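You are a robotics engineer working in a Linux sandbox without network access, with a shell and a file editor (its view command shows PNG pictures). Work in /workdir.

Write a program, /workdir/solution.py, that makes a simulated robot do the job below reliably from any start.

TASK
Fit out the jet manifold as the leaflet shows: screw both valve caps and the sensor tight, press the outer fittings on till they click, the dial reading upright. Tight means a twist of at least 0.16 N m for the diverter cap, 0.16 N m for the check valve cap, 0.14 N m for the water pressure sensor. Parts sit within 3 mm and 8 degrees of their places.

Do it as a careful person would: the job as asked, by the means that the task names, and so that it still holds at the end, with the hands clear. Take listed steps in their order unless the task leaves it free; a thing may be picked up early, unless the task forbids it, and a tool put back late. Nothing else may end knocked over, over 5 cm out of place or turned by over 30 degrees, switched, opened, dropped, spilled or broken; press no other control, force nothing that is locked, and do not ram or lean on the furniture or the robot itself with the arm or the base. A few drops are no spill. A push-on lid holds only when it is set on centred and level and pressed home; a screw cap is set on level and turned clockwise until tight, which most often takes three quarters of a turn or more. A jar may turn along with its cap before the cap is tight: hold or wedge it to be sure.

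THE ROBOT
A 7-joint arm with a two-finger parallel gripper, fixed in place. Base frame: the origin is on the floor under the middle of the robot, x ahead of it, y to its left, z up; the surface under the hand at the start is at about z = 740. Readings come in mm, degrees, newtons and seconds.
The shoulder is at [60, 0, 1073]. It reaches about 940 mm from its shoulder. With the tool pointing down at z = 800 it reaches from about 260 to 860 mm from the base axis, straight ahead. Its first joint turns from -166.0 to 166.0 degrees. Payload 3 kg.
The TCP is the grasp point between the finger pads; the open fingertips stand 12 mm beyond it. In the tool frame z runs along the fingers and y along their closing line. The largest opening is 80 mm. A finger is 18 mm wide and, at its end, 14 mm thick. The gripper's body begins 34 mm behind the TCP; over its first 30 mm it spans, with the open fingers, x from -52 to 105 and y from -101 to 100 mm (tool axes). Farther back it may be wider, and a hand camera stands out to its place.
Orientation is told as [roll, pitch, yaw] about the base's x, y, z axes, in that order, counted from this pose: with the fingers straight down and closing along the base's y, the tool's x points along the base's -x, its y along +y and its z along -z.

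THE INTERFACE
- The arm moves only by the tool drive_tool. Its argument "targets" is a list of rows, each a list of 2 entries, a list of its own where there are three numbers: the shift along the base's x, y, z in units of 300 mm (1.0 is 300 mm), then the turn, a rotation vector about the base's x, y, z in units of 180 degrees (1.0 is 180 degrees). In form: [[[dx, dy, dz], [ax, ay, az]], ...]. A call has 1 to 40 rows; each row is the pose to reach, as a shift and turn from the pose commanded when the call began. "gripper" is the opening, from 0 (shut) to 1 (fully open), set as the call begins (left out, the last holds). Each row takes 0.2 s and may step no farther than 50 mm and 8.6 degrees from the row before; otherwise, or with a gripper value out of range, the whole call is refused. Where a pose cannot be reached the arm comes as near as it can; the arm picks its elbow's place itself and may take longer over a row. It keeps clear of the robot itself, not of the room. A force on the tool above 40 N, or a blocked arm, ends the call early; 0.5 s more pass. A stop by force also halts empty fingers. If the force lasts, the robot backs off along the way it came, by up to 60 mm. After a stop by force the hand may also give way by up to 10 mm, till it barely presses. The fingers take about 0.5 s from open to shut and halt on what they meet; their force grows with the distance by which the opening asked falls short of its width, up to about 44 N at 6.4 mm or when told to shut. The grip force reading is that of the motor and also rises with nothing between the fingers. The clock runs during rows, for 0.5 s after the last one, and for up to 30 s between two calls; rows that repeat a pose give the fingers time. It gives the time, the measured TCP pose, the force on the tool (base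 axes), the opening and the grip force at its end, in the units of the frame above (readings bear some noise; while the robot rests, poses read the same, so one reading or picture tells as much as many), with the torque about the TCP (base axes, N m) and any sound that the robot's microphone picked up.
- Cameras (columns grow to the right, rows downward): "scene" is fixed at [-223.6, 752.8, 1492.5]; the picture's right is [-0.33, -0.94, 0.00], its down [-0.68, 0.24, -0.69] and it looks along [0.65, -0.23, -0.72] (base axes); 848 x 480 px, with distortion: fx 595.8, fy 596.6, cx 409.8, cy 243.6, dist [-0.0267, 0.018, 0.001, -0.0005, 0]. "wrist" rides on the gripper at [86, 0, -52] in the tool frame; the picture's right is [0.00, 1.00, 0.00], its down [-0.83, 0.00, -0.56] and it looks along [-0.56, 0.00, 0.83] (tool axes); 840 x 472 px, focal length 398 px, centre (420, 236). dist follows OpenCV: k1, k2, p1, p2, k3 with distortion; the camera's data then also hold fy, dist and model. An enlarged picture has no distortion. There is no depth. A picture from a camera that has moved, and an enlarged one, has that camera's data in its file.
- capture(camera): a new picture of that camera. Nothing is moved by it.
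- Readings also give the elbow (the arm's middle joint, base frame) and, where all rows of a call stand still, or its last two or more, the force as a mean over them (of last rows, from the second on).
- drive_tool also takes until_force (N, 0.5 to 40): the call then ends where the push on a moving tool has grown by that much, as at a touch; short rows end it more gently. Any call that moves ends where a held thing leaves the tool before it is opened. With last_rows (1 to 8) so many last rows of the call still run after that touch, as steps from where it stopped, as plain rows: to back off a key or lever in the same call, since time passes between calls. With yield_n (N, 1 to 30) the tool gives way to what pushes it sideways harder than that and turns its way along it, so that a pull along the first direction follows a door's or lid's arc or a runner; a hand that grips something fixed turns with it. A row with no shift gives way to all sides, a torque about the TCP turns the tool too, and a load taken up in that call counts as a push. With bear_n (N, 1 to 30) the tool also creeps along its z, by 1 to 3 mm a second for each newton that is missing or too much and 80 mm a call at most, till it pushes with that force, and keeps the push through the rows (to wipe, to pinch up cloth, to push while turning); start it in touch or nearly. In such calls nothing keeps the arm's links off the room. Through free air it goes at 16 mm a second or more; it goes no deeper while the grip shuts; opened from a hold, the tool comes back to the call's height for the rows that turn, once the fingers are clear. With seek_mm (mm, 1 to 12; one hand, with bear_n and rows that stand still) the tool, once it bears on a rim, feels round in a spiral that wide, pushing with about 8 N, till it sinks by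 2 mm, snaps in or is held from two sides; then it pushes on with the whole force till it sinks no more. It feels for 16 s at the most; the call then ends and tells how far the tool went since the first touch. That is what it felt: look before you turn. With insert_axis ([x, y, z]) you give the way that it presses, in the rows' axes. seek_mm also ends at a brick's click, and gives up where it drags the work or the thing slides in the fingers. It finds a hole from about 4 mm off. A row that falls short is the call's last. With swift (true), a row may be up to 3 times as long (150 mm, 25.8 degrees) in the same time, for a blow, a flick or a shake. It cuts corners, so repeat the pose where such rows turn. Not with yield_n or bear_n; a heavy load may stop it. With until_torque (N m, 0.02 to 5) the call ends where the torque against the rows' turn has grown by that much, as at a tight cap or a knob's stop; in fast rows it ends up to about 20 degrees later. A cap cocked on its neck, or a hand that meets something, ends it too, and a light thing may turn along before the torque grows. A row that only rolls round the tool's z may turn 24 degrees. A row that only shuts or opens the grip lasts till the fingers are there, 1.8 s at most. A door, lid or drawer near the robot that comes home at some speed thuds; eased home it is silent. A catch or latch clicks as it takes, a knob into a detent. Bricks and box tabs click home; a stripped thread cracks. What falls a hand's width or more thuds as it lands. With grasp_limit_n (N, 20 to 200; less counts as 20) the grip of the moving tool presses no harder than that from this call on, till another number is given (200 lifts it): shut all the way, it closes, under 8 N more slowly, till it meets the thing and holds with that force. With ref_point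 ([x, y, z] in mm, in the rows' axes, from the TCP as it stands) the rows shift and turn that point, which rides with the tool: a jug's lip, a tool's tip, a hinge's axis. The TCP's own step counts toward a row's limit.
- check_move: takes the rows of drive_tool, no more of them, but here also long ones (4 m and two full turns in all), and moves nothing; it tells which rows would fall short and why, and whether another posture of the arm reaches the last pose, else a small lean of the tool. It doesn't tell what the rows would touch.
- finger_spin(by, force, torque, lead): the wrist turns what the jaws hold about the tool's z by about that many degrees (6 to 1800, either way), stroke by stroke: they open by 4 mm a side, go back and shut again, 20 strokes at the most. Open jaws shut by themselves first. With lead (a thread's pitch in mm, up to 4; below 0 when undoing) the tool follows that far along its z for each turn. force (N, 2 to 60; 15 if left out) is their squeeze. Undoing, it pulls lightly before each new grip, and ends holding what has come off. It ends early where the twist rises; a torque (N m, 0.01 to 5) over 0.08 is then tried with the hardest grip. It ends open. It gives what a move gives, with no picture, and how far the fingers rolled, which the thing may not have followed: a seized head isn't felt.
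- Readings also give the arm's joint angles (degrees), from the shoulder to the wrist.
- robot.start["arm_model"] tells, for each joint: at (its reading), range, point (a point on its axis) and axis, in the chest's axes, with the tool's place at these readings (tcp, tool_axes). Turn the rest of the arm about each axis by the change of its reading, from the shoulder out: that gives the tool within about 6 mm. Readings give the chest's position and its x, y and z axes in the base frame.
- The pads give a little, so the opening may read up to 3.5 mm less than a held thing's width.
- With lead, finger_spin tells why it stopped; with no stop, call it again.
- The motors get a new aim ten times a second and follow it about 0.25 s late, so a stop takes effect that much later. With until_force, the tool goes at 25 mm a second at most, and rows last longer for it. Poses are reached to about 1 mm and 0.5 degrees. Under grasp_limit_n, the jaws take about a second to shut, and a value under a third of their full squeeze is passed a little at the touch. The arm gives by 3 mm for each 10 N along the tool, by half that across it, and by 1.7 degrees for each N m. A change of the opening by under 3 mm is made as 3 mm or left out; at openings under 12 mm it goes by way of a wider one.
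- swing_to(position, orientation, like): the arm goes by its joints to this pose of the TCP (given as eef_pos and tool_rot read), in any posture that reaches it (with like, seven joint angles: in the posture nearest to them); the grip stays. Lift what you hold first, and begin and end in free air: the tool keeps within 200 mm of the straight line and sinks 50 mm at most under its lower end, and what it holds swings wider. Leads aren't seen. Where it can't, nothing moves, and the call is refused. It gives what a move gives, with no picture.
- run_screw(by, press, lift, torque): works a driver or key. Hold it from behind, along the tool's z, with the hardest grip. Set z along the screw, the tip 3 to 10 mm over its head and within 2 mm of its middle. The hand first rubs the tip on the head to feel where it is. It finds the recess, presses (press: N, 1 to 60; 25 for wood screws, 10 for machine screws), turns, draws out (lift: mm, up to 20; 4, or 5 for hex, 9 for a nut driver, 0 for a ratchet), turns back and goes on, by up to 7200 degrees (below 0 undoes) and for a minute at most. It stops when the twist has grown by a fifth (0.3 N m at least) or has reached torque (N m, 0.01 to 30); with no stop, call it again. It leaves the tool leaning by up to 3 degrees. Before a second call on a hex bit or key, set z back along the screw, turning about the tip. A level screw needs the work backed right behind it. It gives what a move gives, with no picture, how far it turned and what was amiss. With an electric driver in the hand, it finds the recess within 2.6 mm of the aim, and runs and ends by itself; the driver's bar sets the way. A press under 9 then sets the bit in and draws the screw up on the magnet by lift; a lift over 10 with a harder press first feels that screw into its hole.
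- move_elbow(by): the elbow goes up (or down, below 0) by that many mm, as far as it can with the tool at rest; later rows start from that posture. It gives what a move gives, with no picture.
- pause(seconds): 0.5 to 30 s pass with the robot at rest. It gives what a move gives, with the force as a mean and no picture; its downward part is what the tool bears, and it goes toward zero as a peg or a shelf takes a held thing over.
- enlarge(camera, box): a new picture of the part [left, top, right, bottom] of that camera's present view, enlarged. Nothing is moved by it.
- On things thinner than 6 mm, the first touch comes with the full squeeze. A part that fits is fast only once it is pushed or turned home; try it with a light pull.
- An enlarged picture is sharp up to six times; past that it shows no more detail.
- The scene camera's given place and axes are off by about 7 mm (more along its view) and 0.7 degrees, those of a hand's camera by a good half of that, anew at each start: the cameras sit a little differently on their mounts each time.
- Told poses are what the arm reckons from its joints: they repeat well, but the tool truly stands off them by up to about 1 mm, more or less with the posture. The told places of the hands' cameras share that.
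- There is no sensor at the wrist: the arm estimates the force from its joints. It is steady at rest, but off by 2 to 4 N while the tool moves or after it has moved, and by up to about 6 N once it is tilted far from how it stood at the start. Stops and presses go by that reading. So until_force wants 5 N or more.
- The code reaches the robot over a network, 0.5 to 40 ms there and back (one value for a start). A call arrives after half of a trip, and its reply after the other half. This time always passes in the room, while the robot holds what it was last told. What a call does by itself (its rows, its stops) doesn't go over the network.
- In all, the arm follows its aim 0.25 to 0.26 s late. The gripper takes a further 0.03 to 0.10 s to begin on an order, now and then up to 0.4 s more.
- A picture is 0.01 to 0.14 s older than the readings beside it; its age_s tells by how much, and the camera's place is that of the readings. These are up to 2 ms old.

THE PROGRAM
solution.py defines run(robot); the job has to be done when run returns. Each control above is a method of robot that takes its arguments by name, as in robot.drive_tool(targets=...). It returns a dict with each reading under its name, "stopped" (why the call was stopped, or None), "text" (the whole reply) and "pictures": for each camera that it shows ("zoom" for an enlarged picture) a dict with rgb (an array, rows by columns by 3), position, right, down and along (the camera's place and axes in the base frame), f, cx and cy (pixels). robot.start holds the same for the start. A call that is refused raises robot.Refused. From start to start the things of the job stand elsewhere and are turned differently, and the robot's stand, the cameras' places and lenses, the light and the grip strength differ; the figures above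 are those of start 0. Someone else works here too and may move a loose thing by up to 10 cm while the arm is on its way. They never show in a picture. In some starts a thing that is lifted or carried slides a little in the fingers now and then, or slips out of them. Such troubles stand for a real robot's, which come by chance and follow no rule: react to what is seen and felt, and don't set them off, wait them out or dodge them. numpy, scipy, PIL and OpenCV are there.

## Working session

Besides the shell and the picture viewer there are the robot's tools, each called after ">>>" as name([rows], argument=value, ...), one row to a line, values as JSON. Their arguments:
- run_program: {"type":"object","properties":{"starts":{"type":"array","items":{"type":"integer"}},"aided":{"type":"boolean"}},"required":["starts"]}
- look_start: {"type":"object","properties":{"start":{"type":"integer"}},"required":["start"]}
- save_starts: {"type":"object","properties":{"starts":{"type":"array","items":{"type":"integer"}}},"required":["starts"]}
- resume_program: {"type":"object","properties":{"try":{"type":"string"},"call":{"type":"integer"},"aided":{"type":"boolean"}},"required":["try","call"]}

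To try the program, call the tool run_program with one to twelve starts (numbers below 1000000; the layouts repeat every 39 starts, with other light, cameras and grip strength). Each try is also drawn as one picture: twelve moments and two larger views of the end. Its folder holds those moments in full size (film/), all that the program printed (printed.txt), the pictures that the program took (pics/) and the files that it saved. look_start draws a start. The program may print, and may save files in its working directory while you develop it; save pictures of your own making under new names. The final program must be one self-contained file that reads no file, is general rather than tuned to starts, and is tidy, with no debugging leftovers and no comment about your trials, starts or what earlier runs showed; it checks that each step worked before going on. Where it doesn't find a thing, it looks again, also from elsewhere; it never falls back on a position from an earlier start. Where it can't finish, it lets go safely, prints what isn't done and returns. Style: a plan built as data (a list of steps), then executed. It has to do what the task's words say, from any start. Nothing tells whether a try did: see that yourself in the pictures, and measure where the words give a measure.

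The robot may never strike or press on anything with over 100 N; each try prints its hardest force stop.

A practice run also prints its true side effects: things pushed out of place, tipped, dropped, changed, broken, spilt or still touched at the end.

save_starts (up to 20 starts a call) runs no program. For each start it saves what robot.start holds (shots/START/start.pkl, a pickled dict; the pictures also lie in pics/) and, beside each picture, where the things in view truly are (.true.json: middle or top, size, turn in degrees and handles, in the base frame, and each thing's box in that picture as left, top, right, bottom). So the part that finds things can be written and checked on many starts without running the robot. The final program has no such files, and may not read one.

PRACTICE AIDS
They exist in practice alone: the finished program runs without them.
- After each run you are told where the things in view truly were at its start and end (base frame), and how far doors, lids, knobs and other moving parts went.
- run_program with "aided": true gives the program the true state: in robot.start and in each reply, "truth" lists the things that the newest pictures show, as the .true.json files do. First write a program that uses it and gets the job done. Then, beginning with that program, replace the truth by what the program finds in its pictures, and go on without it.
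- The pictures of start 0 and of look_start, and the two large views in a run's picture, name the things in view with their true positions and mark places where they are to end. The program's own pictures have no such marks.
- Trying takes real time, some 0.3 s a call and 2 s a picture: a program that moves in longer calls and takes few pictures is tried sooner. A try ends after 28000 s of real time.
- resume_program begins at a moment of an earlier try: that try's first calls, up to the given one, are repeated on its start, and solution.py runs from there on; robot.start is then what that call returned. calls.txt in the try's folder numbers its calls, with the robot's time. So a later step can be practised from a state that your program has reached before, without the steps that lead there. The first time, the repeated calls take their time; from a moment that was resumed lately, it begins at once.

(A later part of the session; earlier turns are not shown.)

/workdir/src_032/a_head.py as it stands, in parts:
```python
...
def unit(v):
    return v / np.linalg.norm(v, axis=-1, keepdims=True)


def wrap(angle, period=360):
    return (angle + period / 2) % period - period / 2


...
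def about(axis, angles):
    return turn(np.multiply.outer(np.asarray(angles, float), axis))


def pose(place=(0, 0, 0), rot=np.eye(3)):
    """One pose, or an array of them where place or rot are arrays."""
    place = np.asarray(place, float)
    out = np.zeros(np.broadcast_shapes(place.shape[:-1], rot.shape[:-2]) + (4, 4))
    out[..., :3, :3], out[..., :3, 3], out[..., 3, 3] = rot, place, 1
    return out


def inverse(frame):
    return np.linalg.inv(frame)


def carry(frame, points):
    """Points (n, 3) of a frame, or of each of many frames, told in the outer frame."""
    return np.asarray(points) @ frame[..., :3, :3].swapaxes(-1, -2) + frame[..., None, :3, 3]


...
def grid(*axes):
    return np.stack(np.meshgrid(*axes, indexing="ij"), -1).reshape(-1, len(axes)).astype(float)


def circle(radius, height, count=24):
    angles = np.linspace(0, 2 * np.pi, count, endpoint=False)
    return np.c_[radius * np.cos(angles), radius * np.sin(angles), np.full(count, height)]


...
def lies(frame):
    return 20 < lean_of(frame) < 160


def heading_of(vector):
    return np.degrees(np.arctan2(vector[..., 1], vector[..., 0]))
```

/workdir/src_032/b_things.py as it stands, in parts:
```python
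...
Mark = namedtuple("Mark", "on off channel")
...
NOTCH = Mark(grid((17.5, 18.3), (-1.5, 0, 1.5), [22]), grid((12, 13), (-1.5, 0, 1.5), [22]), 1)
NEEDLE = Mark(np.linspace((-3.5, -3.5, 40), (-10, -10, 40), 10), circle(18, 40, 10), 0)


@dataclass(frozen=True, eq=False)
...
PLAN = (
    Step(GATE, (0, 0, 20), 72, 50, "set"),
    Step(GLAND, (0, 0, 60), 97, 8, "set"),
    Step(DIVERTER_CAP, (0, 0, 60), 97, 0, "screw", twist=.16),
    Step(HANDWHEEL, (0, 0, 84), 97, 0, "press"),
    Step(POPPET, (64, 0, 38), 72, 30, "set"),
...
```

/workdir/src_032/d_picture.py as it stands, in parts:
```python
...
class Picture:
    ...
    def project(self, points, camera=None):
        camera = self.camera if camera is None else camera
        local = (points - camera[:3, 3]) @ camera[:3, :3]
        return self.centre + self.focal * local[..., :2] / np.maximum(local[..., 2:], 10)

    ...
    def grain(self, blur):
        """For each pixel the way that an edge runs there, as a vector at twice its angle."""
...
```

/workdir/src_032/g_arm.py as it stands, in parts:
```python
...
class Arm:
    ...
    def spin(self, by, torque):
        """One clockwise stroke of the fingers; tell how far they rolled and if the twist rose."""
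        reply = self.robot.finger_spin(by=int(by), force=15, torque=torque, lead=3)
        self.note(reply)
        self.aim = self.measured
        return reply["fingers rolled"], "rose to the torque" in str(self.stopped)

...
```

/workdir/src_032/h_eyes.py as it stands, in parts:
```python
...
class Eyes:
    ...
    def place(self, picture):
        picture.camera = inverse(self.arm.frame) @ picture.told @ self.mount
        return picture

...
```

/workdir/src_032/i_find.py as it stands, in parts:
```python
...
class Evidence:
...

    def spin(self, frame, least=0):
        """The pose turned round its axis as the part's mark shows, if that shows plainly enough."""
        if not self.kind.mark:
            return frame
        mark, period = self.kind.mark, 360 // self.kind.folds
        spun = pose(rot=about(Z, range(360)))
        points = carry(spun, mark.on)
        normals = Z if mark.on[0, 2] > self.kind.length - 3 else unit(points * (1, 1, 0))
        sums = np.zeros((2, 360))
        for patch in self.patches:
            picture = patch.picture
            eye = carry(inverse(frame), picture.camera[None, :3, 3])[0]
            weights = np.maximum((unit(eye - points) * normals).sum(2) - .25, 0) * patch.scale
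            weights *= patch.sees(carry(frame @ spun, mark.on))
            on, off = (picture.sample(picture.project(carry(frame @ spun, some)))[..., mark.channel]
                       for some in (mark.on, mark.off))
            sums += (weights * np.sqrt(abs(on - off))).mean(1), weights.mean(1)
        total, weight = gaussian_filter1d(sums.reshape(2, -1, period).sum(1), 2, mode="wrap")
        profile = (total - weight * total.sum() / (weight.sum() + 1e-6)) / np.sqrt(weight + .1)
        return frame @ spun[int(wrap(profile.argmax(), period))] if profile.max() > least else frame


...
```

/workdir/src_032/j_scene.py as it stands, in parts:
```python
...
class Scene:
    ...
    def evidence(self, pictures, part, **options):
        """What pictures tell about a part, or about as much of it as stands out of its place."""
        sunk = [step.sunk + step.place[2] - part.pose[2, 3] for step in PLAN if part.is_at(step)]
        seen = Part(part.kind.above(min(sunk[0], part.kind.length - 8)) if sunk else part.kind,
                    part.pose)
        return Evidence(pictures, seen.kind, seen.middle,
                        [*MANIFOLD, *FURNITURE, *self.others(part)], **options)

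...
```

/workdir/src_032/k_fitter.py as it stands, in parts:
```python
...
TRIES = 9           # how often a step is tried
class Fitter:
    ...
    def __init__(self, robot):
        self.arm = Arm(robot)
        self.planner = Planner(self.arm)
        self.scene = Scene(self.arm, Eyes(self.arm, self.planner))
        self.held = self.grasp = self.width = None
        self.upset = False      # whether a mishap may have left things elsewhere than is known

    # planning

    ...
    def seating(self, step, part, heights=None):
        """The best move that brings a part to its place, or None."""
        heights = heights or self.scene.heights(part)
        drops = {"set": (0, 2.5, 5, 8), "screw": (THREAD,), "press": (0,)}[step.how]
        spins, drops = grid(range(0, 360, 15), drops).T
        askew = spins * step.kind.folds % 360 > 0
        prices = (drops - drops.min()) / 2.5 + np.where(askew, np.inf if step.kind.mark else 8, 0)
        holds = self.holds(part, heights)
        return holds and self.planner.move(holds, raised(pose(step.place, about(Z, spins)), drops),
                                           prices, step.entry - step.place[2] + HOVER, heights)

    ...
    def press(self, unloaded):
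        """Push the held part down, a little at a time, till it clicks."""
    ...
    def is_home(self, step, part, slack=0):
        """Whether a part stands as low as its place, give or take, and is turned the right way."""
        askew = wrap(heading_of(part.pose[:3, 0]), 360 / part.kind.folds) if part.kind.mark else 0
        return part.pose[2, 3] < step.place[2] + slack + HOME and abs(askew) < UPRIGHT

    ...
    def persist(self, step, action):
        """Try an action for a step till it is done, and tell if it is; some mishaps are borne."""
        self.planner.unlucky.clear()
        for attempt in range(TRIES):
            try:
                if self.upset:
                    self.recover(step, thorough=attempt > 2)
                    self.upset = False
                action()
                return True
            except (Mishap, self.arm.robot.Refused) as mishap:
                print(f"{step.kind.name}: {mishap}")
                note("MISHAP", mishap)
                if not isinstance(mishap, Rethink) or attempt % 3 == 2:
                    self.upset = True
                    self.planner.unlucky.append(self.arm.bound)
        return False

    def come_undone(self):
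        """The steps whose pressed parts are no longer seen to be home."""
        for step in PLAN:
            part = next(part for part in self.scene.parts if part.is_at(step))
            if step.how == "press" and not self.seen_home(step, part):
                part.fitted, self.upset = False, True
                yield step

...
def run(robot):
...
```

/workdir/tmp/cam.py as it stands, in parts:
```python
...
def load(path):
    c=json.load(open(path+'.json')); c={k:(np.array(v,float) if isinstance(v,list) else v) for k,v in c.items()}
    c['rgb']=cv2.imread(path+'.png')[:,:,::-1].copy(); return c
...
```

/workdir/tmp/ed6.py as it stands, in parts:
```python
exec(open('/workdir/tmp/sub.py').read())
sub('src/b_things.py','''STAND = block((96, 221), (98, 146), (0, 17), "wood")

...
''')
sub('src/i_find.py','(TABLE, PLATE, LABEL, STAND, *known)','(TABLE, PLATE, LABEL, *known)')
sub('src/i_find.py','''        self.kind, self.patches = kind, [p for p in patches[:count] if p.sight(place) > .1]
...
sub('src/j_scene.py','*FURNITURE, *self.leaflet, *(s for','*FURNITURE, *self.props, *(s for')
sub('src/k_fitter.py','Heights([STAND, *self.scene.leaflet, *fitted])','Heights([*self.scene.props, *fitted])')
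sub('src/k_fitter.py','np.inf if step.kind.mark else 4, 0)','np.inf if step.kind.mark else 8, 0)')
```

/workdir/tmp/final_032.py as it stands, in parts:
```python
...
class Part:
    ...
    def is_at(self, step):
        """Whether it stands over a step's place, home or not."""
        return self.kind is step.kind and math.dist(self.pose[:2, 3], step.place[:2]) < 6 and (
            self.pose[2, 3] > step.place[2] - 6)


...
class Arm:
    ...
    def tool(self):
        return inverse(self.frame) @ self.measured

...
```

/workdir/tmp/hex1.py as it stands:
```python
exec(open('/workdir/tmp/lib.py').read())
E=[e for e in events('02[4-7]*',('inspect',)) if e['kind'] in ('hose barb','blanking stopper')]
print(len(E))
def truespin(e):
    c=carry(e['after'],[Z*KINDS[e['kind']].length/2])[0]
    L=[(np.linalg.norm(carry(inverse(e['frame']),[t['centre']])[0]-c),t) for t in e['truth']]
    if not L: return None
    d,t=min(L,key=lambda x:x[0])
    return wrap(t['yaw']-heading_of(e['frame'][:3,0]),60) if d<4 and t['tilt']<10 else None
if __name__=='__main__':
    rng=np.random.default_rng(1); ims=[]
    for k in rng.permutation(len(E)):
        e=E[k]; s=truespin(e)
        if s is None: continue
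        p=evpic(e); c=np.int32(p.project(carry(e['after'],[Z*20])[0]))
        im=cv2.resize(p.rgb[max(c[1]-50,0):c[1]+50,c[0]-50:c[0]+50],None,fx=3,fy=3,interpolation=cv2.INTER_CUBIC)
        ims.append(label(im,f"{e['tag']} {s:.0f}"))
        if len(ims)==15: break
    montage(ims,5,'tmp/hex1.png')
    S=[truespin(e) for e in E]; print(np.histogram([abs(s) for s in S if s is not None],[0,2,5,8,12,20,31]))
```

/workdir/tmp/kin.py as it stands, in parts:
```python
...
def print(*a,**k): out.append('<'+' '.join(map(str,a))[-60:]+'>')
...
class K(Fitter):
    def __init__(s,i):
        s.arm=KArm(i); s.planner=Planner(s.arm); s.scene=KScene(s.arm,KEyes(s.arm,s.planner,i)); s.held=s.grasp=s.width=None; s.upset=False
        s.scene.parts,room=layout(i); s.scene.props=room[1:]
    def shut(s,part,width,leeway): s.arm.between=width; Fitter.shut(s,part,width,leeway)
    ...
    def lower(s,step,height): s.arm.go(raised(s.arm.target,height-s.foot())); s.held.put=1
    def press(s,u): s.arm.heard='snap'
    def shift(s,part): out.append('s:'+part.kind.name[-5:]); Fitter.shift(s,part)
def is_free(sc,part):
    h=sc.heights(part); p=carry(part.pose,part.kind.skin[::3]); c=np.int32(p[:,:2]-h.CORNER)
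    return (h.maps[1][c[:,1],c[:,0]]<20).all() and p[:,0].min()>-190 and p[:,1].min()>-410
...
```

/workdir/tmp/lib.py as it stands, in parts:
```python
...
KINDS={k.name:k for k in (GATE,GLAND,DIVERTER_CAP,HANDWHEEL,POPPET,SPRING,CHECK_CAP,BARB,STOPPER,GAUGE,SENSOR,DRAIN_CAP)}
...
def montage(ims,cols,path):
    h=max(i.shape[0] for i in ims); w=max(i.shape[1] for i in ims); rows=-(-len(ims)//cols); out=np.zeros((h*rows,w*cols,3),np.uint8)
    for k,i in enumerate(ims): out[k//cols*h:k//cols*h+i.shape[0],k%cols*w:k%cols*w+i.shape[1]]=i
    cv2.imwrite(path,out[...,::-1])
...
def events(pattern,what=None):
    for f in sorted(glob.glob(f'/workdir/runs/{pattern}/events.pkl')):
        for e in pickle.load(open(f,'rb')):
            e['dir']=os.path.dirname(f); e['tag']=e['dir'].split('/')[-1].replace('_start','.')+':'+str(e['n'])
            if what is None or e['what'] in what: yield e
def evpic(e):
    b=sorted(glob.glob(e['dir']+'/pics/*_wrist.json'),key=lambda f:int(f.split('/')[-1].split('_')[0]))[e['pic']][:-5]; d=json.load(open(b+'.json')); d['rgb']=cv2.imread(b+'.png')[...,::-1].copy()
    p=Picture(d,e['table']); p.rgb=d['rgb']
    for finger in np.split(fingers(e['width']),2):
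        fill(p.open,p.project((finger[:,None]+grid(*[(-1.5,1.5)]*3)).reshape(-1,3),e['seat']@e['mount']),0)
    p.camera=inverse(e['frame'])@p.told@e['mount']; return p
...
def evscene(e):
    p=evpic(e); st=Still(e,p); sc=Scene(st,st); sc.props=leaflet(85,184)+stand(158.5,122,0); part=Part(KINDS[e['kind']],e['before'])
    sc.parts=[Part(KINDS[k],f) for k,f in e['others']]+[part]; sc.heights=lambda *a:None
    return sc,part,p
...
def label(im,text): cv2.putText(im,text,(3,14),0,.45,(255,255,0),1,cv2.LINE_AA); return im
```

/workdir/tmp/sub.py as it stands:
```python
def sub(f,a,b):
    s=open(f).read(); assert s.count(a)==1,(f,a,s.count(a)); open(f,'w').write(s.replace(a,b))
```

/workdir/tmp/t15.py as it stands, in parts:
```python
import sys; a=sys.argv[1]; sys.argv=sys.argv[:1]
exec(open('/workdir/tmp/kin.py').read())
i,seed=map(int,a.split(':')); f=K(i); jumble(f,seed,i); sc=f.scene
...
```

View /workdir/tmp/hex1.png

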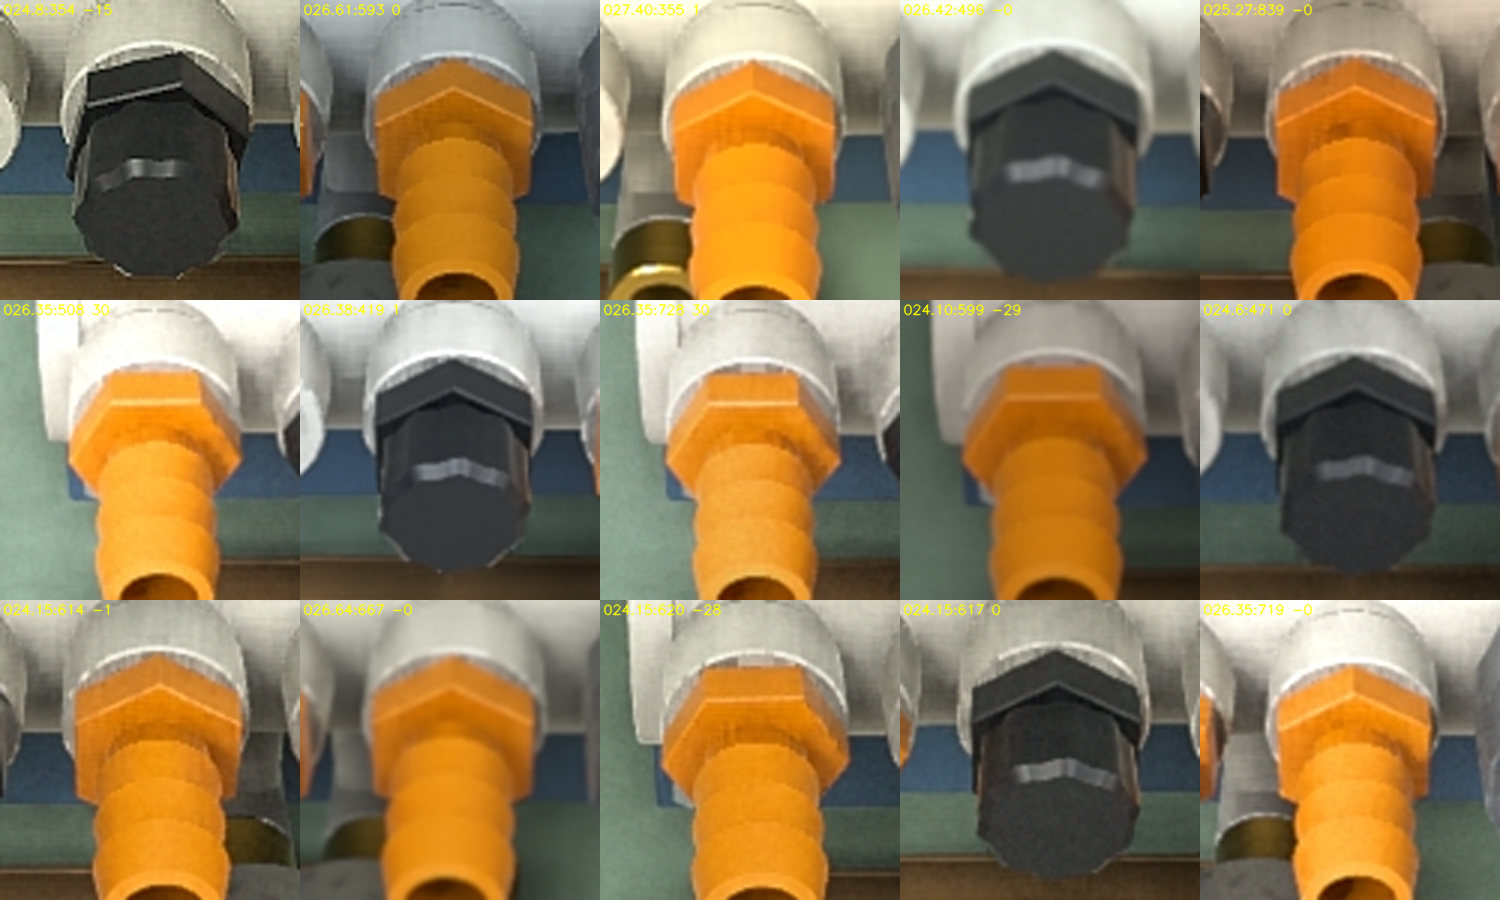

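```bash
cd /workdir && cat > tmp/hex2.py <<'EOF'
__name__='x'
exec(open('/workdir/tmp/hex1.py').read())
import dataclasses
D=[]
for e in E:
    s=truespin(e)
    if s is None: continue
    sc,part,p=evscene(e)
    step=min((st for st in PLAN if st.kind is part.kind),key=lambda st:np.linalg.norm(st.place[:2]-e['after'][:2,3]))
    part.pose=pose(step.place)
    ev=sc.evidence([p],part,slack=30)
    # keep a light copy
    D.append((e['tag'],e['kind'],s,e['after'],ev))
    if len(D)%50==0: print(len(D),flush=True)
    for pa in ev.patches:
        pic=pa.picture
        for k in list(vars(pic)):
            if k not in ('shades','camera','focal','centre','size','dist','told') and isinstance(getattr(pic,k),np.ndarray) and getattr(pic,k).size>10000: delattr(pic,k)
    if len(D)>=int(sys.argv[1]): break
print({k:getattr(v,'shape',v) for k,v in vars(D[0][4].patches[0].picture).items()})
EOF
sed -n '/^class Picture/,/^def /p' src/d_picture.py | head -90; python3 tmp/hex2.py 2
```

```text
class Picture:
    """A picture without distortion, its colours told against the table's."""

    def __init__(self, data, table):
        self.told = pose(data["position"], np.c_[data["right"], data["down"], data["along"]])
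        self.focal, self.centre = data["f"], np.array([data["cx"], data["cy"]]) - .5
        rgb = data["rgb"]
        if "dist" in data:
            lens = np.array([[self.focal, 0, self.centre[0]], [0, self.focal, self.centre[1]], Z])
            real = lens.copy()
            real[1, 1] = data["fy"]
            rgb = cv2.undistort(rgb, real, np.array(data["dist"]), None, lens)
        self.size = np.array(rgb.shape[1::-1])
        self.table = table_colour(rgb)
        if self.table is None:
            self.table = table
        self.shades = shades_of(rgb, self.table)
        self.camera = self.told
        self.open = np.ones(rgb.shape[:2], np.uint8)     # where the hand is not in the way

    def project(self, points, camera=None):
        camera = self.camera if camera is None else camera
        local = (points - camera[:3, 3]) @ camera[:3, :3]
        return self.centre + self.focal * local[..., :2] / np.maximum(local[..., 2:], 10)

    def outline(self, corners):
        """Pixels that span a convex thing, as far as it lies before the camera."""
        depths = (corners - self.camera[:3, 3]) @ self.camera[:3, 2:3] - 11
        seen = depths[:, 0] > 0
        near, far = corners[seen, None], corners[~seen]
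        cuts = near + (far - near) * depths[seen, None] / (depths[seen, None] - depths[~seen])
        return self.project(np.vstack([corners[seen], cuts.reshape(-1, 3)]))

    def distance(self, points):
        return np.linalg.norm(points - self.camera[:3, 3], axis=-1)

    def shows(self, pixels):
        cells = np.int32(np.clip(pixels + .5, 0, self.size - 1))
        inside = ((pixels >= 0) & (pixels <= self.size - 1)).all(-1)
        return inside & (self.open[cells[..., 1], cells[..., 0]] > 0)

    def sample(self, pixels):
        """Shades at pixels (n, m, 2)."""
        return cv2.remap(self.shades, np.float32(pixels), None, cv2.INTER_LINEAR,
                         borderMode=cv2.BORDER_REPLICATE)

    def grain(self, blur):
        """For each pixel the way that an edge runs there, as a vector at twice its angle."""
        scaled = self.shades[..., :3] / CONTRAST / 8
        x, y = cv2.Sobel(scaled, -1, 1, 0), cv2.Sobel(scaled, -1, 0, 1)
        field = np.dstack([(x * x - y * y).sum(2), 2 * (x * y).sum(2)])
        field *= self.open[..., None] / (np.linalg.norm(field, axis=2, keepdims=True) + .05)
        return cv2.GaussianBlur(field, (0, 0), blur)


def fill(canvas, pixels, value):
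278
{'told': (4, 4), 'focal': 397.7, 'centre': (2,), 'size': (2,), 'table': (3,), 'shades': (472, 840, 4), 'camera': (4, 4)}
```

```bash
cd /workdir && cat > tmp/hex2.py <<'EOF'
__name__='x'
exec(open('/workdir/tmp/hex1.py').read())
import dataclasses
def flat(r,z,half=6,n=7): return grid([r],np.linspace(-half,half,n),[z])
V={}
for ch in (0,1,2):
  V[f'a ch{ch}']=Mark(flat(11.7,14),flat(11.7,12),ch)
  V[f'b ch{ch}']=Mark(flat(11.7,13.6),flat(11.7,12.4),ch)
  V[f'c ch{ch}']=Mark(flat(11,13),flat(12.4,13),ch)
  V[f'd ch{ch}']=Mark(flat(11.7,14.5),flat(11.7,11.5),ch)
def by_grain(ev,frame,rings,blur):
    spun=pose(rot=about(Z,range(360))); tot=np.zeros(360)
    for patch in ev.patches:
        pic=patch.picture; g=pic.grain(blur); eye=carry(inverse(frame),pic.camera[None,:3,3])[0]
        for z in rings:
            pts=flat(11.7,z,5.5,9); px=pic.project(carry(frame@spun,pts))
            d=unit(px[:,-1]-px[:,0]); way=-np.c_[d[:,0]**2-d[:,1]**2,2*d[:,0]*d[:,1]]
            m=(cv2.remap(g,np.float32(px),None,cv2.INTER_LINEAR)*way[:,None]).sum(2).mean(1)
            tot+=m*(spun[:,:3,0]@unit(eye*(1,1,0))>-.1)
    prof=gaussian_filter1d(tot.reshape(-1,60).sum(0),2,mode='wrap')
    return wrap(prof.argmax(),60),prof.max()-prof.min()
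R={}
for e in E[int(sys.argv[1])::2]:
    s=truespin(e)
    if s is None: continue
    sc,part,p=evscene(e)
    step=min((st for st in PLAN if st.kind is part.kind),key=lambda st:np.linalg.norm(st.place[:2]-e['after'][:2,3]))
    part.pose=pose(step.place)
    ev=sc.evidence([p],part,slack=30); k0=ev.kind; fr=e['after']
    for name,m in V.items():
        ev.kind=dataclasses.replace(k0,mark=m)
        R.setdefault(name,[]).append((e['tag'],e['kind'],s,wrap(heading_of(ev.spin(fr)[:3,0])-s,60)))
    for rings in ((13,),(13,21.3)):
        for blur in (.7,1.5):
            a,c=by_grain(ev,fr,rings,blur); R.setdefault(f'grain{rings}{blur}',[]).append((e['tag'],e['kind'],s,wrap(a+heading_of(fr[:3,0])-s,60)))
pickle.dump(R,open(f'tmp/hexR{sys.argv[1]}.pkl','wb'))
EOF
cat > tmp/hex3.py <<'EOF'
import pickle,numpy as np
A,B=(pickle.load(open(f'/workdir/tmp/hexR{k}.pkl','rb')) for k in (0,1))
for n in A:
    L=A[n]+B[n]; o=f'{n:22}'
    for kind in ('hose barb','blanking stopper'):
        e=np.abs([l[3] for l in L if l[1]==kind]); e2=np.abs([l[3] for l in L if l[1]==kind and abs(l[2])>4])
        o+=f' | n{len(e)} med {np.median(e):.1f} 95% {np.percentile(e,95):.1f} max {e.max():.0f} (askew n{len(e2)} max {e2.max():.0f})'
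    print(o)
EOF
(python3 tmp/hex2.py 0 & python3 tmp/hex2.py 1; wait) && python3 tmp/hex3.py
```

```text
278
278
a ch0                  | n191 med 1.9 95% 24.5 max 30 (askew n24 max 30) | n64 med 18.0 95% 29.8 max 30 (askew n11 max 30)
b ch0                  | n191 med 2.0 95% 28.4 max 30 (askew n24 max 29) | n64 med 18.5 95% 29.1 max 30 (askew n11 max 29)
c ch0                  | n191 med 1.1 95% 10.0 max 29 (askew n24 max 29) | n64 med 15.5 95% 28.8 max 30 (askew n11 max 29)
d ch0                  | n191 med 1.0 95% 6.1 max 29 (askew n24 max 29) | n64 med 14.0 95% 27.8 max 30 (askew n11 max 29)
a ch1                  | n191 med 2.0 95% 27.0 max 30 (askew n24 max 30) | n64 med 17.9 95% 29.0 max 30 (askew n11 max 29)
b ch1                  | n191 med 2.0 95% 28.0 max 30 (askew n24 max 29) | n64 med 17.4 95% 28.9 max 29 (askew n11 max 29)
c ch1                  | n191 med 1.9 95% 23.4 max 30 (askew n24 max 30) | n64 med 18.0 95% 29.0 max 30 (askew n11 max 30)
d ch1                  | n191 med 1.1 95% 21.4 max 30 (askew n24 max 30) | n64 med 6.0 95% 27.1 max 30 (askew n11 max 28)
a ch2                  | n191 med 15.0 95% 28.9 max 30 (askew n24 max 28) | n64 med 6.1 95% 24.5 max 28 (askew n11 max 15)
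b ch2                  | n191 med 16.0 95% 29.0 max 30 (askew n24 max 29) | n64 med 14.0 95% 22.9 max 28 (askew n11 max 16)
c ch2                  | n191 med 12.0 95% 27.0 max 30 (askew n24 max 30) | n64 med 3.0 95% 15.8 max 19 (askew n11 max 14)
d ch2                  | n191 med 13.0 95% 26.0 max 30 (askew n24 max 29) | n64 med 1.1 95% 6.1 max 11 (askew n11 max 3)
grain(13,)0.7          | n191 med 1.0 95% 3.5 max 10 (askew n24 max 10) | n64 med 1.1 95% 4.0 max 5 (askew n11 max 5)
grain(13,)1.5          | n191 med 1.0 95% 3.9 max 10 (askew n24 max 10) | n64 med 1.0 95% 3.0 max 6 (askew n11 max 6)
grain(13, 21.3)0.7     | n191 med 1.0 95% 3.1 max 10 (askew n24 max 10) | n64 med 1.1 95% 3.1 max 7 (askew n11 max 7)
grain(13, 21.3)1.5     | n191 med 1.0 95% 4.0 max 13 (askew n24 max 13) | n64 med 1.0 95% 3.1 max 10 (askew n11 max 10)
```

```bash
cd /workdir && cat tmp/sub.py && cat > tmp/ed7.py <<'EOF'
exec(open('/workdir/tmp/sub.py').read())
sub('src/b_things.py','''NEEDLE = Mark(np.linspace((-3.5, -3.5, 40), (-10, -10, 40), 10), circle(18, 40, 10), 0)
''','''NEEDLE = Mark(np.linspace((-3.5, -3.5, 40), (-10, -10, 40), 10), circle(18, 40, 10), 0)
FLAT = [grid([11.7], np.linspace(-5.5, 5.5, 9), [z]) for z in (13, 21.3)]   # a hexagon's two edges
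''')
sub('src/i_find.py','''    def spin(self, frame, least=0):
        """The pose turned round its axis as the part's mark shows, if that shows plainly enough."""
        if not self.kind.mark:
            return frame
''','''    def square(self, frame):
        """The pose turned round its axis as the edges of the part's hexagon run."""
        spun, profile = frame @ pose(rot=about(Z, range(360))), np.zeros(360)
        for picture in (patch.picture for patch in self.patches):
            grain, facing = picture.grain(.7), spun[:, :3, 0] @ (picture.camera - frame)[:3, 3] > 0
            for edge in FLAT:
                pixels = np.float32(picture.project(carry(spun, edge)))
                x, y = unit(pixels[:, -1] - pixels[:, 0]).T
                seen = cv2.remap(grain, pixels, None, cv2.INTER_LINEAR).mean(1)
                profile += facing * (seen * np.c_[y * y - x * x, -2 * x * y]).sum(1)
        profile = gaussian_filter1d(profile.reshape(6, -1).sum(0), 2, mode="wrap")
        return spun[int(wrap(profile.argmax(), 60))]

    def spin(self, frame, least=0):
        """The pose turned round its axis as the part's mark shows, if that shows plainly enough."""
        if not self.kind.mark:
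            return self.square(frame) if self.kind.folds and not lies(frame) else frame
''')
EOF
python3 tmp/ed7.py && cat > tmp/hex4.py <<'EOF'
exec(open('/workdir/tmp/lib.py').read())
what=sys.argv[1]
ALL=list(events('02[4-7]*'))
out=[]; bad=[]
for n,e in enumerate(ALL):
    if e['what']!=what or e['kind'] not in ('hose barb','blanking stopper') or lies(e['after']): continue
    c=carry(e['after'],[Z*KINDS[e['kind']].length/2])[0]
    L=[(np.linalg.norm(carry(inverse(e['frame']),[t['centre']])[0]-c),t) for t in e['truth']]
    if not L: continue
    d,t=min(L,key=lambda x:x[0])
    if d>4 or t['tilt']>10: continue
    s=wrap(t['yaw']-heading_of(e['frame'][:3,0]),60)
    sc,part,p=evscene(e); P=[p]
    if what=='reach': P=[evpic(ALL[n-1]),p]; part.pose=e['after']; ev=sc.evidence(P,part)
    else:
        step=min((st for st in PLAN if st.kind is part.kind),key=lambda st:np.linalg.norm(st.place[:2]-e['after'][:2,3]))
        part.pose=pose(step.place); ev=sc.evidence(P,part,slack=30)
    f=ev.spin(e['after']); err=wrap(heading_of(f[:3,0])-s,60); old=wrap(heading_of(e['after'][:3,0])-s,60)
    out.append((err,old))
    if abs(err)>4.5:
        print(e['tag'],e['kind'],f'true {s:.0f} err {err:.0f} old {old:.0f} tilt',t['tilt'],len(ev.patches))
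        c=np.int32(p.project(carry(e['after'],[Z*20])[0])); im=cv2.copyMakeBorder(p.rgb,*[75]*4,cv2.BORDER_CONSTANT)[c[1]:c[1]+150,c[0]:c[0]+150]
        bad.append(label(cv2.resize(im,None,fx=2,fy=2,interpolation=cv2.INTER_CUBIC),f"{e['tag']} {s:.0f} e{err:.0f}"))
a=abs(np.array(out)); print(what,len(a),'new',np.percentile(a[:,0],[50,90,95,100]).round(1),'old',np.percentile(a[:,1],[50,90,95,100]).round(1))
if bad: montage(bad[:10],5,f'tmp/hex_{what}.png')
EOF
(python3 tmp/hex4.py reach > tmp/a.txt 2>&1 & python3 tmp/hex4.py inspect > tmp/b.txt 2>&1; wait); cat tmp/a.txt tmp/b.txt; grep -n "def lies" -A4 src/*.py
```

```text
def sub(f,a,b):
    s=open(f).read(); assert s.count(a)==1,(f,a,s.count(a)); open(f,'w').write(s.replace(a,b))
reach 1 new [0.1 0.1 0.1 0.1] old [0.9 0.9 0.9 0.9]
024.18:663 blanking stopper true 1 err -5 old -1 tilt 0 1
024.18:921 blanking stopper true 1 err -5 old -1 tilt 0 1
024.23:371 hose barb true -0 err -5 old 0 tilt 0 1
024.7:540 blanking stopper true 5 err -5 old -5 tilt 0 1
024.7:743 blanking stopper true 5 err -6 old -5 tilt 0 1
025.29:472 blanking stopper true 0 err -5 old -0 tilt 0 1
026.63:479 blanking stopper true 2 err -5 old -2 tilt 0 1
027.40:780 blanking stopper true -0 err -5 old 0 tilt 0 1
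027.46:816 blanking stopper true -0 err -5 old 0 tilt 0 1
inspect 255 new [2.  4.  4.1 6. ] old [ 1.   6.6 28.3 30. ]
src/a_head.py:90:def lies(frame):
src/a_head.py-91-    return 20 < lean_of(frame) < 160
src/a_head.py-92-
src/a_head.py-93-
src/a_head.py-94-def heading_of(vector):
```

```bash
cd /workdir && cat > tmp/hex5.py <<'EOF'
__name__='x'
exec(open('/workdir/tmp/hex1.py').read())
def flat(r,z,half=5.5,n=9): return grid([r],np.linspace(-half,half,n),[z])
R={}
for e in E[int(sys.argv[1])::2]:
    s=truespin(e)
    if s is None: continue
    p=evpic(e); fr=e['after']; g=p.grain(.7); spun=fr@pose(rot=about(Z,range(360)))
    cos=spun[:,:3,0]@unit((p.camera-fr)[:3,3]); M=[]
    for z in (13,21.3):
        px=np.float32(p.project(carry(spun,flat(11.7,z)))); x,y=unit(px[:,-1]-px[:,0]).T
        M.append((cv2.remap(g,px,None,cv2.INTER_LINEAR).mean(1)*np.c_[y*y-x*x,-2*x*y]).sum(1))
    for wn,w in dict(cos=cos.clip(0),c2=(cos+.2).clip(0),c4=(cos+.4).clip(0),sat=(cos*4+1).clip(0,1),one=1).items():
        for mn,m in dict(low=M[0],both=M[0]+M[1]).items():
          for sg in (2,4):
            prof=gaussian_filter1d((w*m).reshape(6,-1).sum(0),sg,mode='wrap')
            R.setdefault(f'{wn} {mn} {sg}',[]).append((e['tag'],e['kind'],s,wrap(prof.argmax()+heading_of(fr[:3,0])-s,60)))
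pickle.dump(R,open(f'tmp/hexR{sys.argv[1]}.pkl','wb'))
EOF
(python3 tmp/hex5.py 0 & python3 tmp/hex5.py 1; wait) && python3 tmp/hex3.py
```

```text
278
278
cos low 2              | n191 med 3.0 95% 6.0 max 9 (askew n24 max 4) | n64 med 4.0 95% 9.0 max 12 (askew n11 max 9)
cos low 4              | n191 med 2.0 95% 5.1 max 10 (askew n24 max 4) | n64 med 4.0 95% 9.0 max 13 (askew n11 max 9)
cos both 2             | n191 med 5.0 95% 9.0 max 12 (askew n24 max 5) | n64 med 4.0 95% 8.0 max 9 (askew n11 max 2)
cos both 4             | n191 med 4.0 95% 9.0 max 13 (askew n24 max 5) | n64 med 3.0 95% 7.1 max 9 (askew n11 max 2)
c2 low 2               | n191 med 1.0 95% 2.1 max 5 (askew n24 max 3) | n64 med 2.1 95% 6.0 max 7 (askew n11 max 6)
c2 low 4               | n191 med 1.0 95% 2.1 max 4 (askew n24 max 3) | n64 med 2.0 95% 6.0 max 6 (askew n11 max 5)
c2 both 2              | n191 med 1.1 95% 3.0 max 4 (askew n24 max 3) | n64 med 2.0 95% 4.1 max 5 (askew n11 max 4)
c2 both 4              | n191 med 1.1 95% 3.0 max 4 (askew n24 max 2) | n64 med 1.1 95% 3.8 max 4 (askew n11 max 3)
c4 low 2               | n191 med 1.0 95% 2.1 max 4 (askew n24 max 3) | n64 med 2.1 95% 6.0 max 6 (askew n11 max 6)
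c4 low 4               | n191 med 1.0 95% 2.0 max 3 (askew n24 max 3) | n64 med 2.0 95% 5.0 max 6 (askew n11 max 4)
c4 both 2              | n191 med 1.0 95% 2.1 max 3 (askew n24 max 2) | n64 med 2.0 95% 4.0 max 5 (askew n11 max 4)
c4 both 4              | n191 med 1.0 95% 2.1 max 3 (askew n24 max 2) | n64 med 1.1 95% 3.0 max 4 (askew n11 max 3)
sat low 2              | n191 med 1.0 95% 3.1 max 8 (askew n24 max 8) | n64 med 1.1 95% 4.0 max 5 (askew n11 max 4)
sat low 4              | n191 med 1.0 95% 3.1 max 8 (askew n24 max 8) | n64 med 1.1 95% 3.8 max 5 (askew n11 max 4)
sat both 2             | n191 med 1.0 95% 3.1 max 7 (askew n24 max 7) | n64 med 1.1 95% 3.1 max 5 (askew n11 max 5)
sat both 4             | n191 med 1.0 95% 3.1 max 7 (askew n24 max 7) | n64 med 1.0 95% 3.1 max 4 (askew n11 max 4)
one low 2              | n191 med 1.0 95% 3.0 max 9 (askew n24 max 9) | n64 med 2.5 95% 23.6 max 29 (askew n11 max 3)
one low 4              | n191 med 1.0 95% 2.5 max 8 (askew n24 max 8) | n64 med 2.0 95% 24.1 max 29 (askew n11 max 3)
one both 2             | n191 med 0.9 95% 1.9 max 2 (askew n24 max 2) | n64 med 2.0 95% 4.8 max 6 (askew n11 max 3)
one both 4             | n191 med 1.0 95% 2.0 max 2 (askew n24 max 2) | n64 med 1.9 95% 4.0 max 5 (askew n11 max 2)
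```

```bash
cd /workdir && cat > tmp/ed8.py <<'EOF'
exec(open('/workdir/tmp/sub.py').read())
sub('src/i_find.py','''            grain, facing = picture.grain(.7), spun[:, :3, 0] @ (picture.camera - frame)[:3, 3] > 0
''','''            grain = picture.grain(.7)
            facing = np.maximum(spun[:, :3, 0] @ unit((picture.camera - frame)[:3, 3]) + .4, 0)
''')
sub('src/i_find.py','profile.reshape(6, -1).sum(0), 2, mode','profile.reshape(6, -1).sum(0), 4, mode')
sub('src/k_fitter.py','np.inf if step.kind.mark else 8, 0)','np.inf if step.kind.mark else 20, 0)')
sub('src/k_fitter.py','''        self.upset = False      # whether a mishap may have left things elsewhere than is known
''','''        self.upset = False      # whether a mishap may have left things elsewhere than is known
        self.fussy = False      # whether a hexagon that sits askew is worth fitting anew
''')
sub('src/k_fitter.py','''        askew = wrap(heading_of(part.pose[:3, 0]), 360 / part.kind.folds) if part.kind.mark else 0
''','''        minded = part.kind.mark or part.kind.folds and self.fussy
        askew = wrap(heading_of(part.pose[:3, 0]), 360 / part.kind.folds) if minded else 0
''')
sub('src/k_fitter.py','''        for attempt in range(TRIES):
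            try:
''','''        for attempt in range(TRIES):
            self.fussy = attempt < 4
            try:
''')
sub('src/k_fitter.py','''            part = next(part for part in self.scene.parts if part.is_at(step))
            if step.how == "press" and not''','''            part, self.fussy = next(part for part in self.scene.parts if part.is_at(step)), False
            if step.how == "press" and not''')
sub('tmp/kin.py','''s.upset=False
''','''s.upset=s.fussy=False
''')
sub('tmp/kin.py','''    def press(s,u): s.arm.heard='snap'
''','''    def press(s,u):
        s.arm.heard='snap'; k=s.held.kind
        if k.folds and abs(a:=wrap(heading_of((s.arm.tool@inverse(s.grasp))[:3,0]),360/k.folds))>5: out.append(f'ASKEW:{k.name[-5:]}{a:.0f}')
''')
EOF
python3 tmp/ed8.py
(python3 tmp/kin.py $(seq 0 2 38) > tmp/kinA.txt 2>&1 & python3 tmp/kin.py $(seq 1 2 38) > tmp/kinB.txt 2>&1; wait); sort -n tmp/kinA.txt tmp/kinB.txt | cut -c1-200
```

```text
Still running in the background as job /tmp/bash_jobs.1000/f86fbf74b963 (pid 18197).
```

```bash
cd /workdir; sort -n tmp/kinA.txt tmp/kinB.txt | cut -c1-200
```

```text
0 ok 91s s:opper s: barb s: barb s:ensor
1 ok 91s s: barb s: barb s:opper s: barb s:ensor
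2 ok 60s s: barb s: barb s:ensor
3 ok 83s s:oppet s:opper s: barb s: barb s:ensor
4 ok 63s s: barb s:opper s: barb
5 ok 64s s:ensor s: barb s:opper s: barb
6 ok 74s s:ensor s: barb s:opper s: barb
7 ok 68s s: barb s: barb s:opper s: barb s:ensor
8 ok 41s s: barb s:ensor
9 ok 55s s:opper s: barb s: barb s:ensor
10 ok 59s s: barb s: barb s: barb s:ensor
11 ok 42s s: barb s:opper s: barb
12 ok 46s s: barb s: barb s: barb
13 ok 327s s: barb s: barb s: barb s: barb s: barb s: barb s: barb <hose barb: found no way to bring the hose barb to its place> s: barb s: barb s: barb s: barb s: barb s: barb <hose barb: found no wa
14 ok 46s s:e cap s: barb s: barb s:ensor
15 ok 71s s:ensor s: barb s: barb s:opper s: barb
16 ok 53s s:ensor s: barb s: barb s:opper
17 ok 302s s: barb s: barb s: barb s: barb s: barb s: barb s: barb s: barb s: barb <hose barb: found no way to bring the hose barb to its place> s: barb s: barb s: barb s: barb s: barb s: barb <hose b
18 ok 54s s: barb s:pring s: barb s:opper s:ensor
19 ok 55s s: barb s: barb s:opper s:gauge
20 ok 55s s:ensor s: barb s:opper s: barb s:n cap
21 ok 66s s: barb s: barb s: barb s:ensor
22 ok 44s s: barb s:opper s: barb s:ensor
23 ok 41s s: barb s:ensor
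24 ok 67s s:wheel s:opper s: barb s: barb s:ensor <drain cap: the arm has no clear way>
25 ok 77s s: barb s: barb s:opper s: barb
26 ok 36s s:wheel s: barb s:ensor
27 ok 82s s:wheel s: barb s: barb s:opper s: barb s:ensor
28 ok 103s s: barb s:gauge s: barb s:opper s: barb s:ensor
29 ok 49s s: barb s:opper s: barb
30 ok 91s s: barb s: barb s:opper s: barb s:ensor
31 ok 69s s: barb s: barb s: barb s:ensor
32 ok 77s s: barb s: barb s:opper s:ensor
34 ok 57s s: barb s: barb s:ensor
36 ok 74s s:ensor s: barb s:opper s: barb
38 ok 67s s: barb s:ensor s:opper
```

```bash
cd /workdir && grep -h "^1[37] " tmp/kinB.txt | sed 's/s: barb/b/g'; sleep 200; tail -n 3 tmp/kinB.txt | sed 's/s: barb/b/g'
```

```text
13 ok 327s b b b b b b b <hose barb: found no way to bring the hose barb to its place> b b b b b b <hose barb: found no way to bring the hose barb to its place> b b b b b b b <hose barb: found no way to bring the hose barb to its place> b b b b b b <hose barb: found no way to bring the hose barb to its place> b s:opper s:ensor
17 ok 302s b b b b b b b b b <hose barb: found no way to bring the hose barb to its place> b b b b b b <hose barb: found no way to bring the hose barb to its place> b b b b b b <hose barb: found no way to bring the hose barb to its place> b b b b b b <hose barb: found no way to bring the hose barb to its place> b b s:ensor
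27 ok 82s s:wheel b b s:opper b s:ensor
29 ok 49s b s:opper b
31 ok 69s b b b s:ensor
```

```bash
cd /workdir && kill -- -$(cat /tmp/bash_jobs.1000/f86fbf74b963/pid); cat src/e_planner.py | sed -n 1,400p | grep -n "" | sed -n 1,175p | cut -d: -f2-
```

```text
# ---------------------------------------------------------------- choosing how to hold and move

# A hold: the tool's pose, that pose in the part's frame once the pads have shut, the part's
# width there, the opening to come with, the posture to look from, and the cost of it all.
Holds = namedtuple("Holds", "tool grasp width opening joints cost")
Move = namedtuple("Move", "pick grasp width opening pick_joints goal place_joints cost")
LOOK_BACK = 70      # how far the hand stands back along its fingers for a close look


def square_holds(part, height):
    """Tool poses that close square across a part's axis, all round it and at all slants."""
    if lies(part.pose):
        level = heading_of(np.cross(Z, part.pose[:3, 2]) @ part.pose[:3, :3]) - 90
        angles = grid(level + grid((0, 180), range(-24, 25, 8)).sum(1), range(-180, 180, 3))
    else:
        angles = grid(range(0, 360, 45 if part.kind is HANDWHEEL else 10), range(-180, 180, 6))
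    rots = about(Z, angles[:, 0]) @ about(Y, angles[:, 1]) @ DOWN
    return part.pose @ pose(Z * height - rots[:, :, 2] * PAD, rots)


def skew_holds(part, seed, count=12000):
    """Tool poses that close on a part aslant; good enough to shift it."""
    height = part.kind.grips[0][0]
    low, high = (8, part.kind.length - 8) if lies(part.pose) else (height - 1, height + 1)
    *angles, height, aside = np.random.default_rng(seed).uniform(
        (0, -50, -24, low, -4), (360, 50, 24, high, 4), (count, 5)).T
    rots = about(Z, angles[0]) @ about(Y, angles[1]) @ about(X, angles[2]) @ DOWN
    tools = pose(carry(part.pose, np.outer(height, Z)), rots) @ pose(np.outer(aside, X) - Z * PAD)
    return tools[abs(rots[:, :, 1] @ part.pose[:3, 2]) < .72]


def end_holds(part):
    """Tool poses that close on the two ends of a lying part; good enough to shift it."""
    side, off, slant, roll, aside, up = grid(
        (-90, 90), range(-32, 33, 8), range(-48, 49, 4), (-8, 0, 8), (-3, 0, 3), (0, 3)).T
    rots = about(Z, heading_of(part.pose[:3, 2]) + side + off) @ about(Y, slant) @ about(X, roll)
    places = carry(part.pose, [Z * part.kind.length / 2]) + np.outer(up, Z)
    return pose(places, rots @ DOWN) @ pose(np.outer(aside, X) - Z * PAD)


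def shut_on(part, tools):
    """The grasps that come of shutting the pads; on a part's sides, they turn it into line."""
    local = inverse(tools) @ part.pose
    axis, foot = local[:, :3, 2], local[:, :3, 3]
    endwise = abs(axis[:, 1:2]) > .8
    lined = unit(axis * (X + Y * endwise + Z))
    height = np.where(endwise, part.kind.length / 2, ((Z * PAD - foot) * axis).sum(1)[:, None])
    swing = np.cross(axis, lined)
    angles = np.arcsin(np.linalg.norm(swing, axis=1, keepdims=True))
    rots = turn(np.degrees(swing / np.sinc(angles / np.pi)))
    return inverse(pose((foot + axis * height) * (X + Z) - lined * height, rots @ local[:, :3, :3]))


def spans(tools, points, edge=0):
    """How wide pads, grown by edge, must open round these points; 100 if they meet the palm."""
    x, y, z = np.moveaxis(carry(inverse(tools), points), 2, 0)
    between = (abs(x) < 9 + edge) & (z < TIP + edge)
    return 2 * np.where((z < -31) & (x > -55), 50, abs(y) * between).max(1)


def holds_on(part, heights, skew):
    """Tool poses, grasps, widths, openings and costs of the holds that the room allows;
    with so many batches of skew ones."""
    families = [(square_holds(part, height), 2 * (radius + slack), k + price)
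                for k, (height, radius) in enumerate(part.kind.grips)
                for slack, price in ((8, 0), (4, 1))]
    families += [(skew_holds(part, (batch, opening)), opening, 4)
                 for batch, opening in product(range(skew), (28, 36, 46, 60, 80))]
    if skew and lies(part.pose) and part.kind.length < 60:
        families += [(end_holds(part), part.kind.length + 13, 4)]
    skin = part.kind.skin[::5]
    points = carry(part.pose, skin)
    floor, found = points[:, 2].min(), []
    for tool, opening, price in families:
        tool = tool[lean_of(tool) > 129]
        up = unit(Z - tool[:, :3, 1] * tool[:, 2:3, 1])
        lift = np.maximum(floor + 2.2 - carry(tool, fingers(opening))[..., 2].min(1), 0)
        tool[:, :3, 3] += up * (lift / up[:, 2])[:, None]
        fits = (lift < 5.5) & (abs(opening - 15 - spans(tool, points)) < 8.5)
        tool, lift = tool[fits], lift[fits]
        askew = tool[:, :3, 1] @ part.pose[:3, 2]
        cost = (price + lift / 5 + ((180 - lean_of(tool)) / 35) ** 2 + (tool[:, 2, 1] * 4) ** 2
                + 12 * askew ** 2 * (1 - askew ** 2))
        for back, share in ((0, 1), (20, .1), (45, .1), (LOOK_BACK, .1)):
            free = np.isfinite(cost)
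            cost[free] += share * heights.risk(tool[free] @ pose(-Z * back), opening)
        free = np.isfinite(cost)
        grasp = shut_on(part, tool[free])
        inner, outer = (spans(grasp, skin, edge) for edge in (-2, 2))
        found.append((tool[free], grasp, inner.round(), np.full(free.sum(), opening),
                      cost[free] + np.minimum(outer - inner, 4)))
    return map(np.concatenate, zip(*found))


def cheapest(costs, traits):
    """Of each set of choices whose traits round alike, the cheapest; in the order of their cost."""
    order = np.argsort(costs)
    keys = np.rint(traits[order]) @ np.pi ** np.arange(traits.shape[1])
    return order[np.sort(np.unique(keys, return_index=True)[1])]


def resemblance(tools, other):
    """From 0 to 1, how nearly these tool poses are turned like another that is close by."""
    aligned = (np.einsum("nij,ij->n", tools[:, :3, :3], other[:3, :3]) - 1) / 2
    near = np.linalg.norm((tools - other)[:, :3, 3], axis=1) < LOOK_BACK + 30
    return near * np.maximum(1 - np.degrees(np.arccos(aligned.clip(-1, 1))) / 25, 0)


class Planner:
    def __init__(self, arm):
        self.arm, self.kinematics = arm, arm.kinematics
        self.unlucky = []       # poses of the hand at which something has gone wrong

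    def qualms(self, tools):
        return 5 * sum(resemblance(tools, other) for other in self.unlucky)

    def postures(self, tools, heights, seed=None):
        """Postures for these tool poses, and what they cost; infinite where there is none."""
        joints, reached = self.kinematics.inverse(self.arm.frame @ tools, seed)
        links = carry(inverse(self.arm.frame), self.kinematics.links(joints))
        spare = np.minimum(joints - self.kinematics.low, self.kinematics.high - joints)
        cost = (np.maximum(1 - spare / 25, 0).sum(1) + np.maximum(1 - joints[:, 5] / 15, 0) / 2
                + np.maximum(1 - joints[:, 3] / 50, 0) * 3 + (joints[:, 2] / 25) ** 2)
        easy = reached & (abs(joints[:, 2]) < 35) & (joints[:, 3] < 155)
        return joints, np.where(easy & (heights.room(links) >= 10), cost, np.inf)

    def strokes(self, tools, aways, heights):
        """Postures at aways, from which the arm can go straight to tools; and their cost."""
        joints, cost = self.postures(tools, heights)
        away_joints, away_cost = self.postures(aways, heights, joints)
        smooth = abs(away_joints - joints).max(1) < 45
        return away_joints, np.where(smooth, (cost + away_cost) / 2, np.inf)

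    def picks(self, part, heights, skew):
        """The best holds that the arm can reach, those like its present pose first; or None."""
        tools, grasps, widths, openings, cost = holds_on(part, heights, skew)
        if not len(cost):
            return None
        cost += self.qualms(tools) - 2 * resemblance(tools, self.arm.tool)
        best = cheapest(cost, np.c_[tools[:, :3, ::2].reshape(-1, 6) * 14, widths])[:1000]
        joints, effort = self.strokes(tools[best], tools[best] @ pose(-Z * LOOK_BACK), heights)
        free = np.isfinite(effort)
        best = best[free]
        return Holds(tools[best], grasps[best], widths[best], openings[best], joints[free],
                     cost[best] + effort[free]) if len(best) else None

    def move(self, holds, goals, prices, rise, heights):
        """The cheapest pair of a hold and a goal that is come to from rise above it, or None."""
        downward = holds.grasp[:, :3, 2] @ goals[:, 2, :3].T < -.37
        hold, goal = np.nonzero(downward & (prices < np.inf))
        tools = goals[goal] @ holds.grasp[hold]
        cost = holds.cost[hold] + prices[goal] + ((180 - lean_of(tools)) / 35) ** 2
        keep = cheapest(cost, np.c_[tools[:, :3, ::2].reshape(-1, 6) * 10, goals[goal, :3, 3],
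                                    holds.width[hold] / 3])[:6000]
        cost[keep] += self.qualms(tools[keep])
        for width in np.unique(holds.width):
            some = keep[holds.width[hold[keep]] == width]
            cost[some] += heights.risk(tools[some], width + 7)
        keep = keep[np.argsort(cost[keep])]
        keep = keep[np.isfinite(cost[keep])]
        for start in range(0, min(len(keep), 1000), 200):
            some = keep[start:start + 200]
            joints, effort = self.strokes(tools[some], raised(tools[some], rise), heights)
            best = np.argmin(cost[some] + effort)
            if np.isfinite(effort[best]):
                k = some[best]
                return Move(*(column[hold[k]] for column in holds[:5]), goals[goal[k]],
                            joints[best], cost[k] + effort[best])
        return None
```

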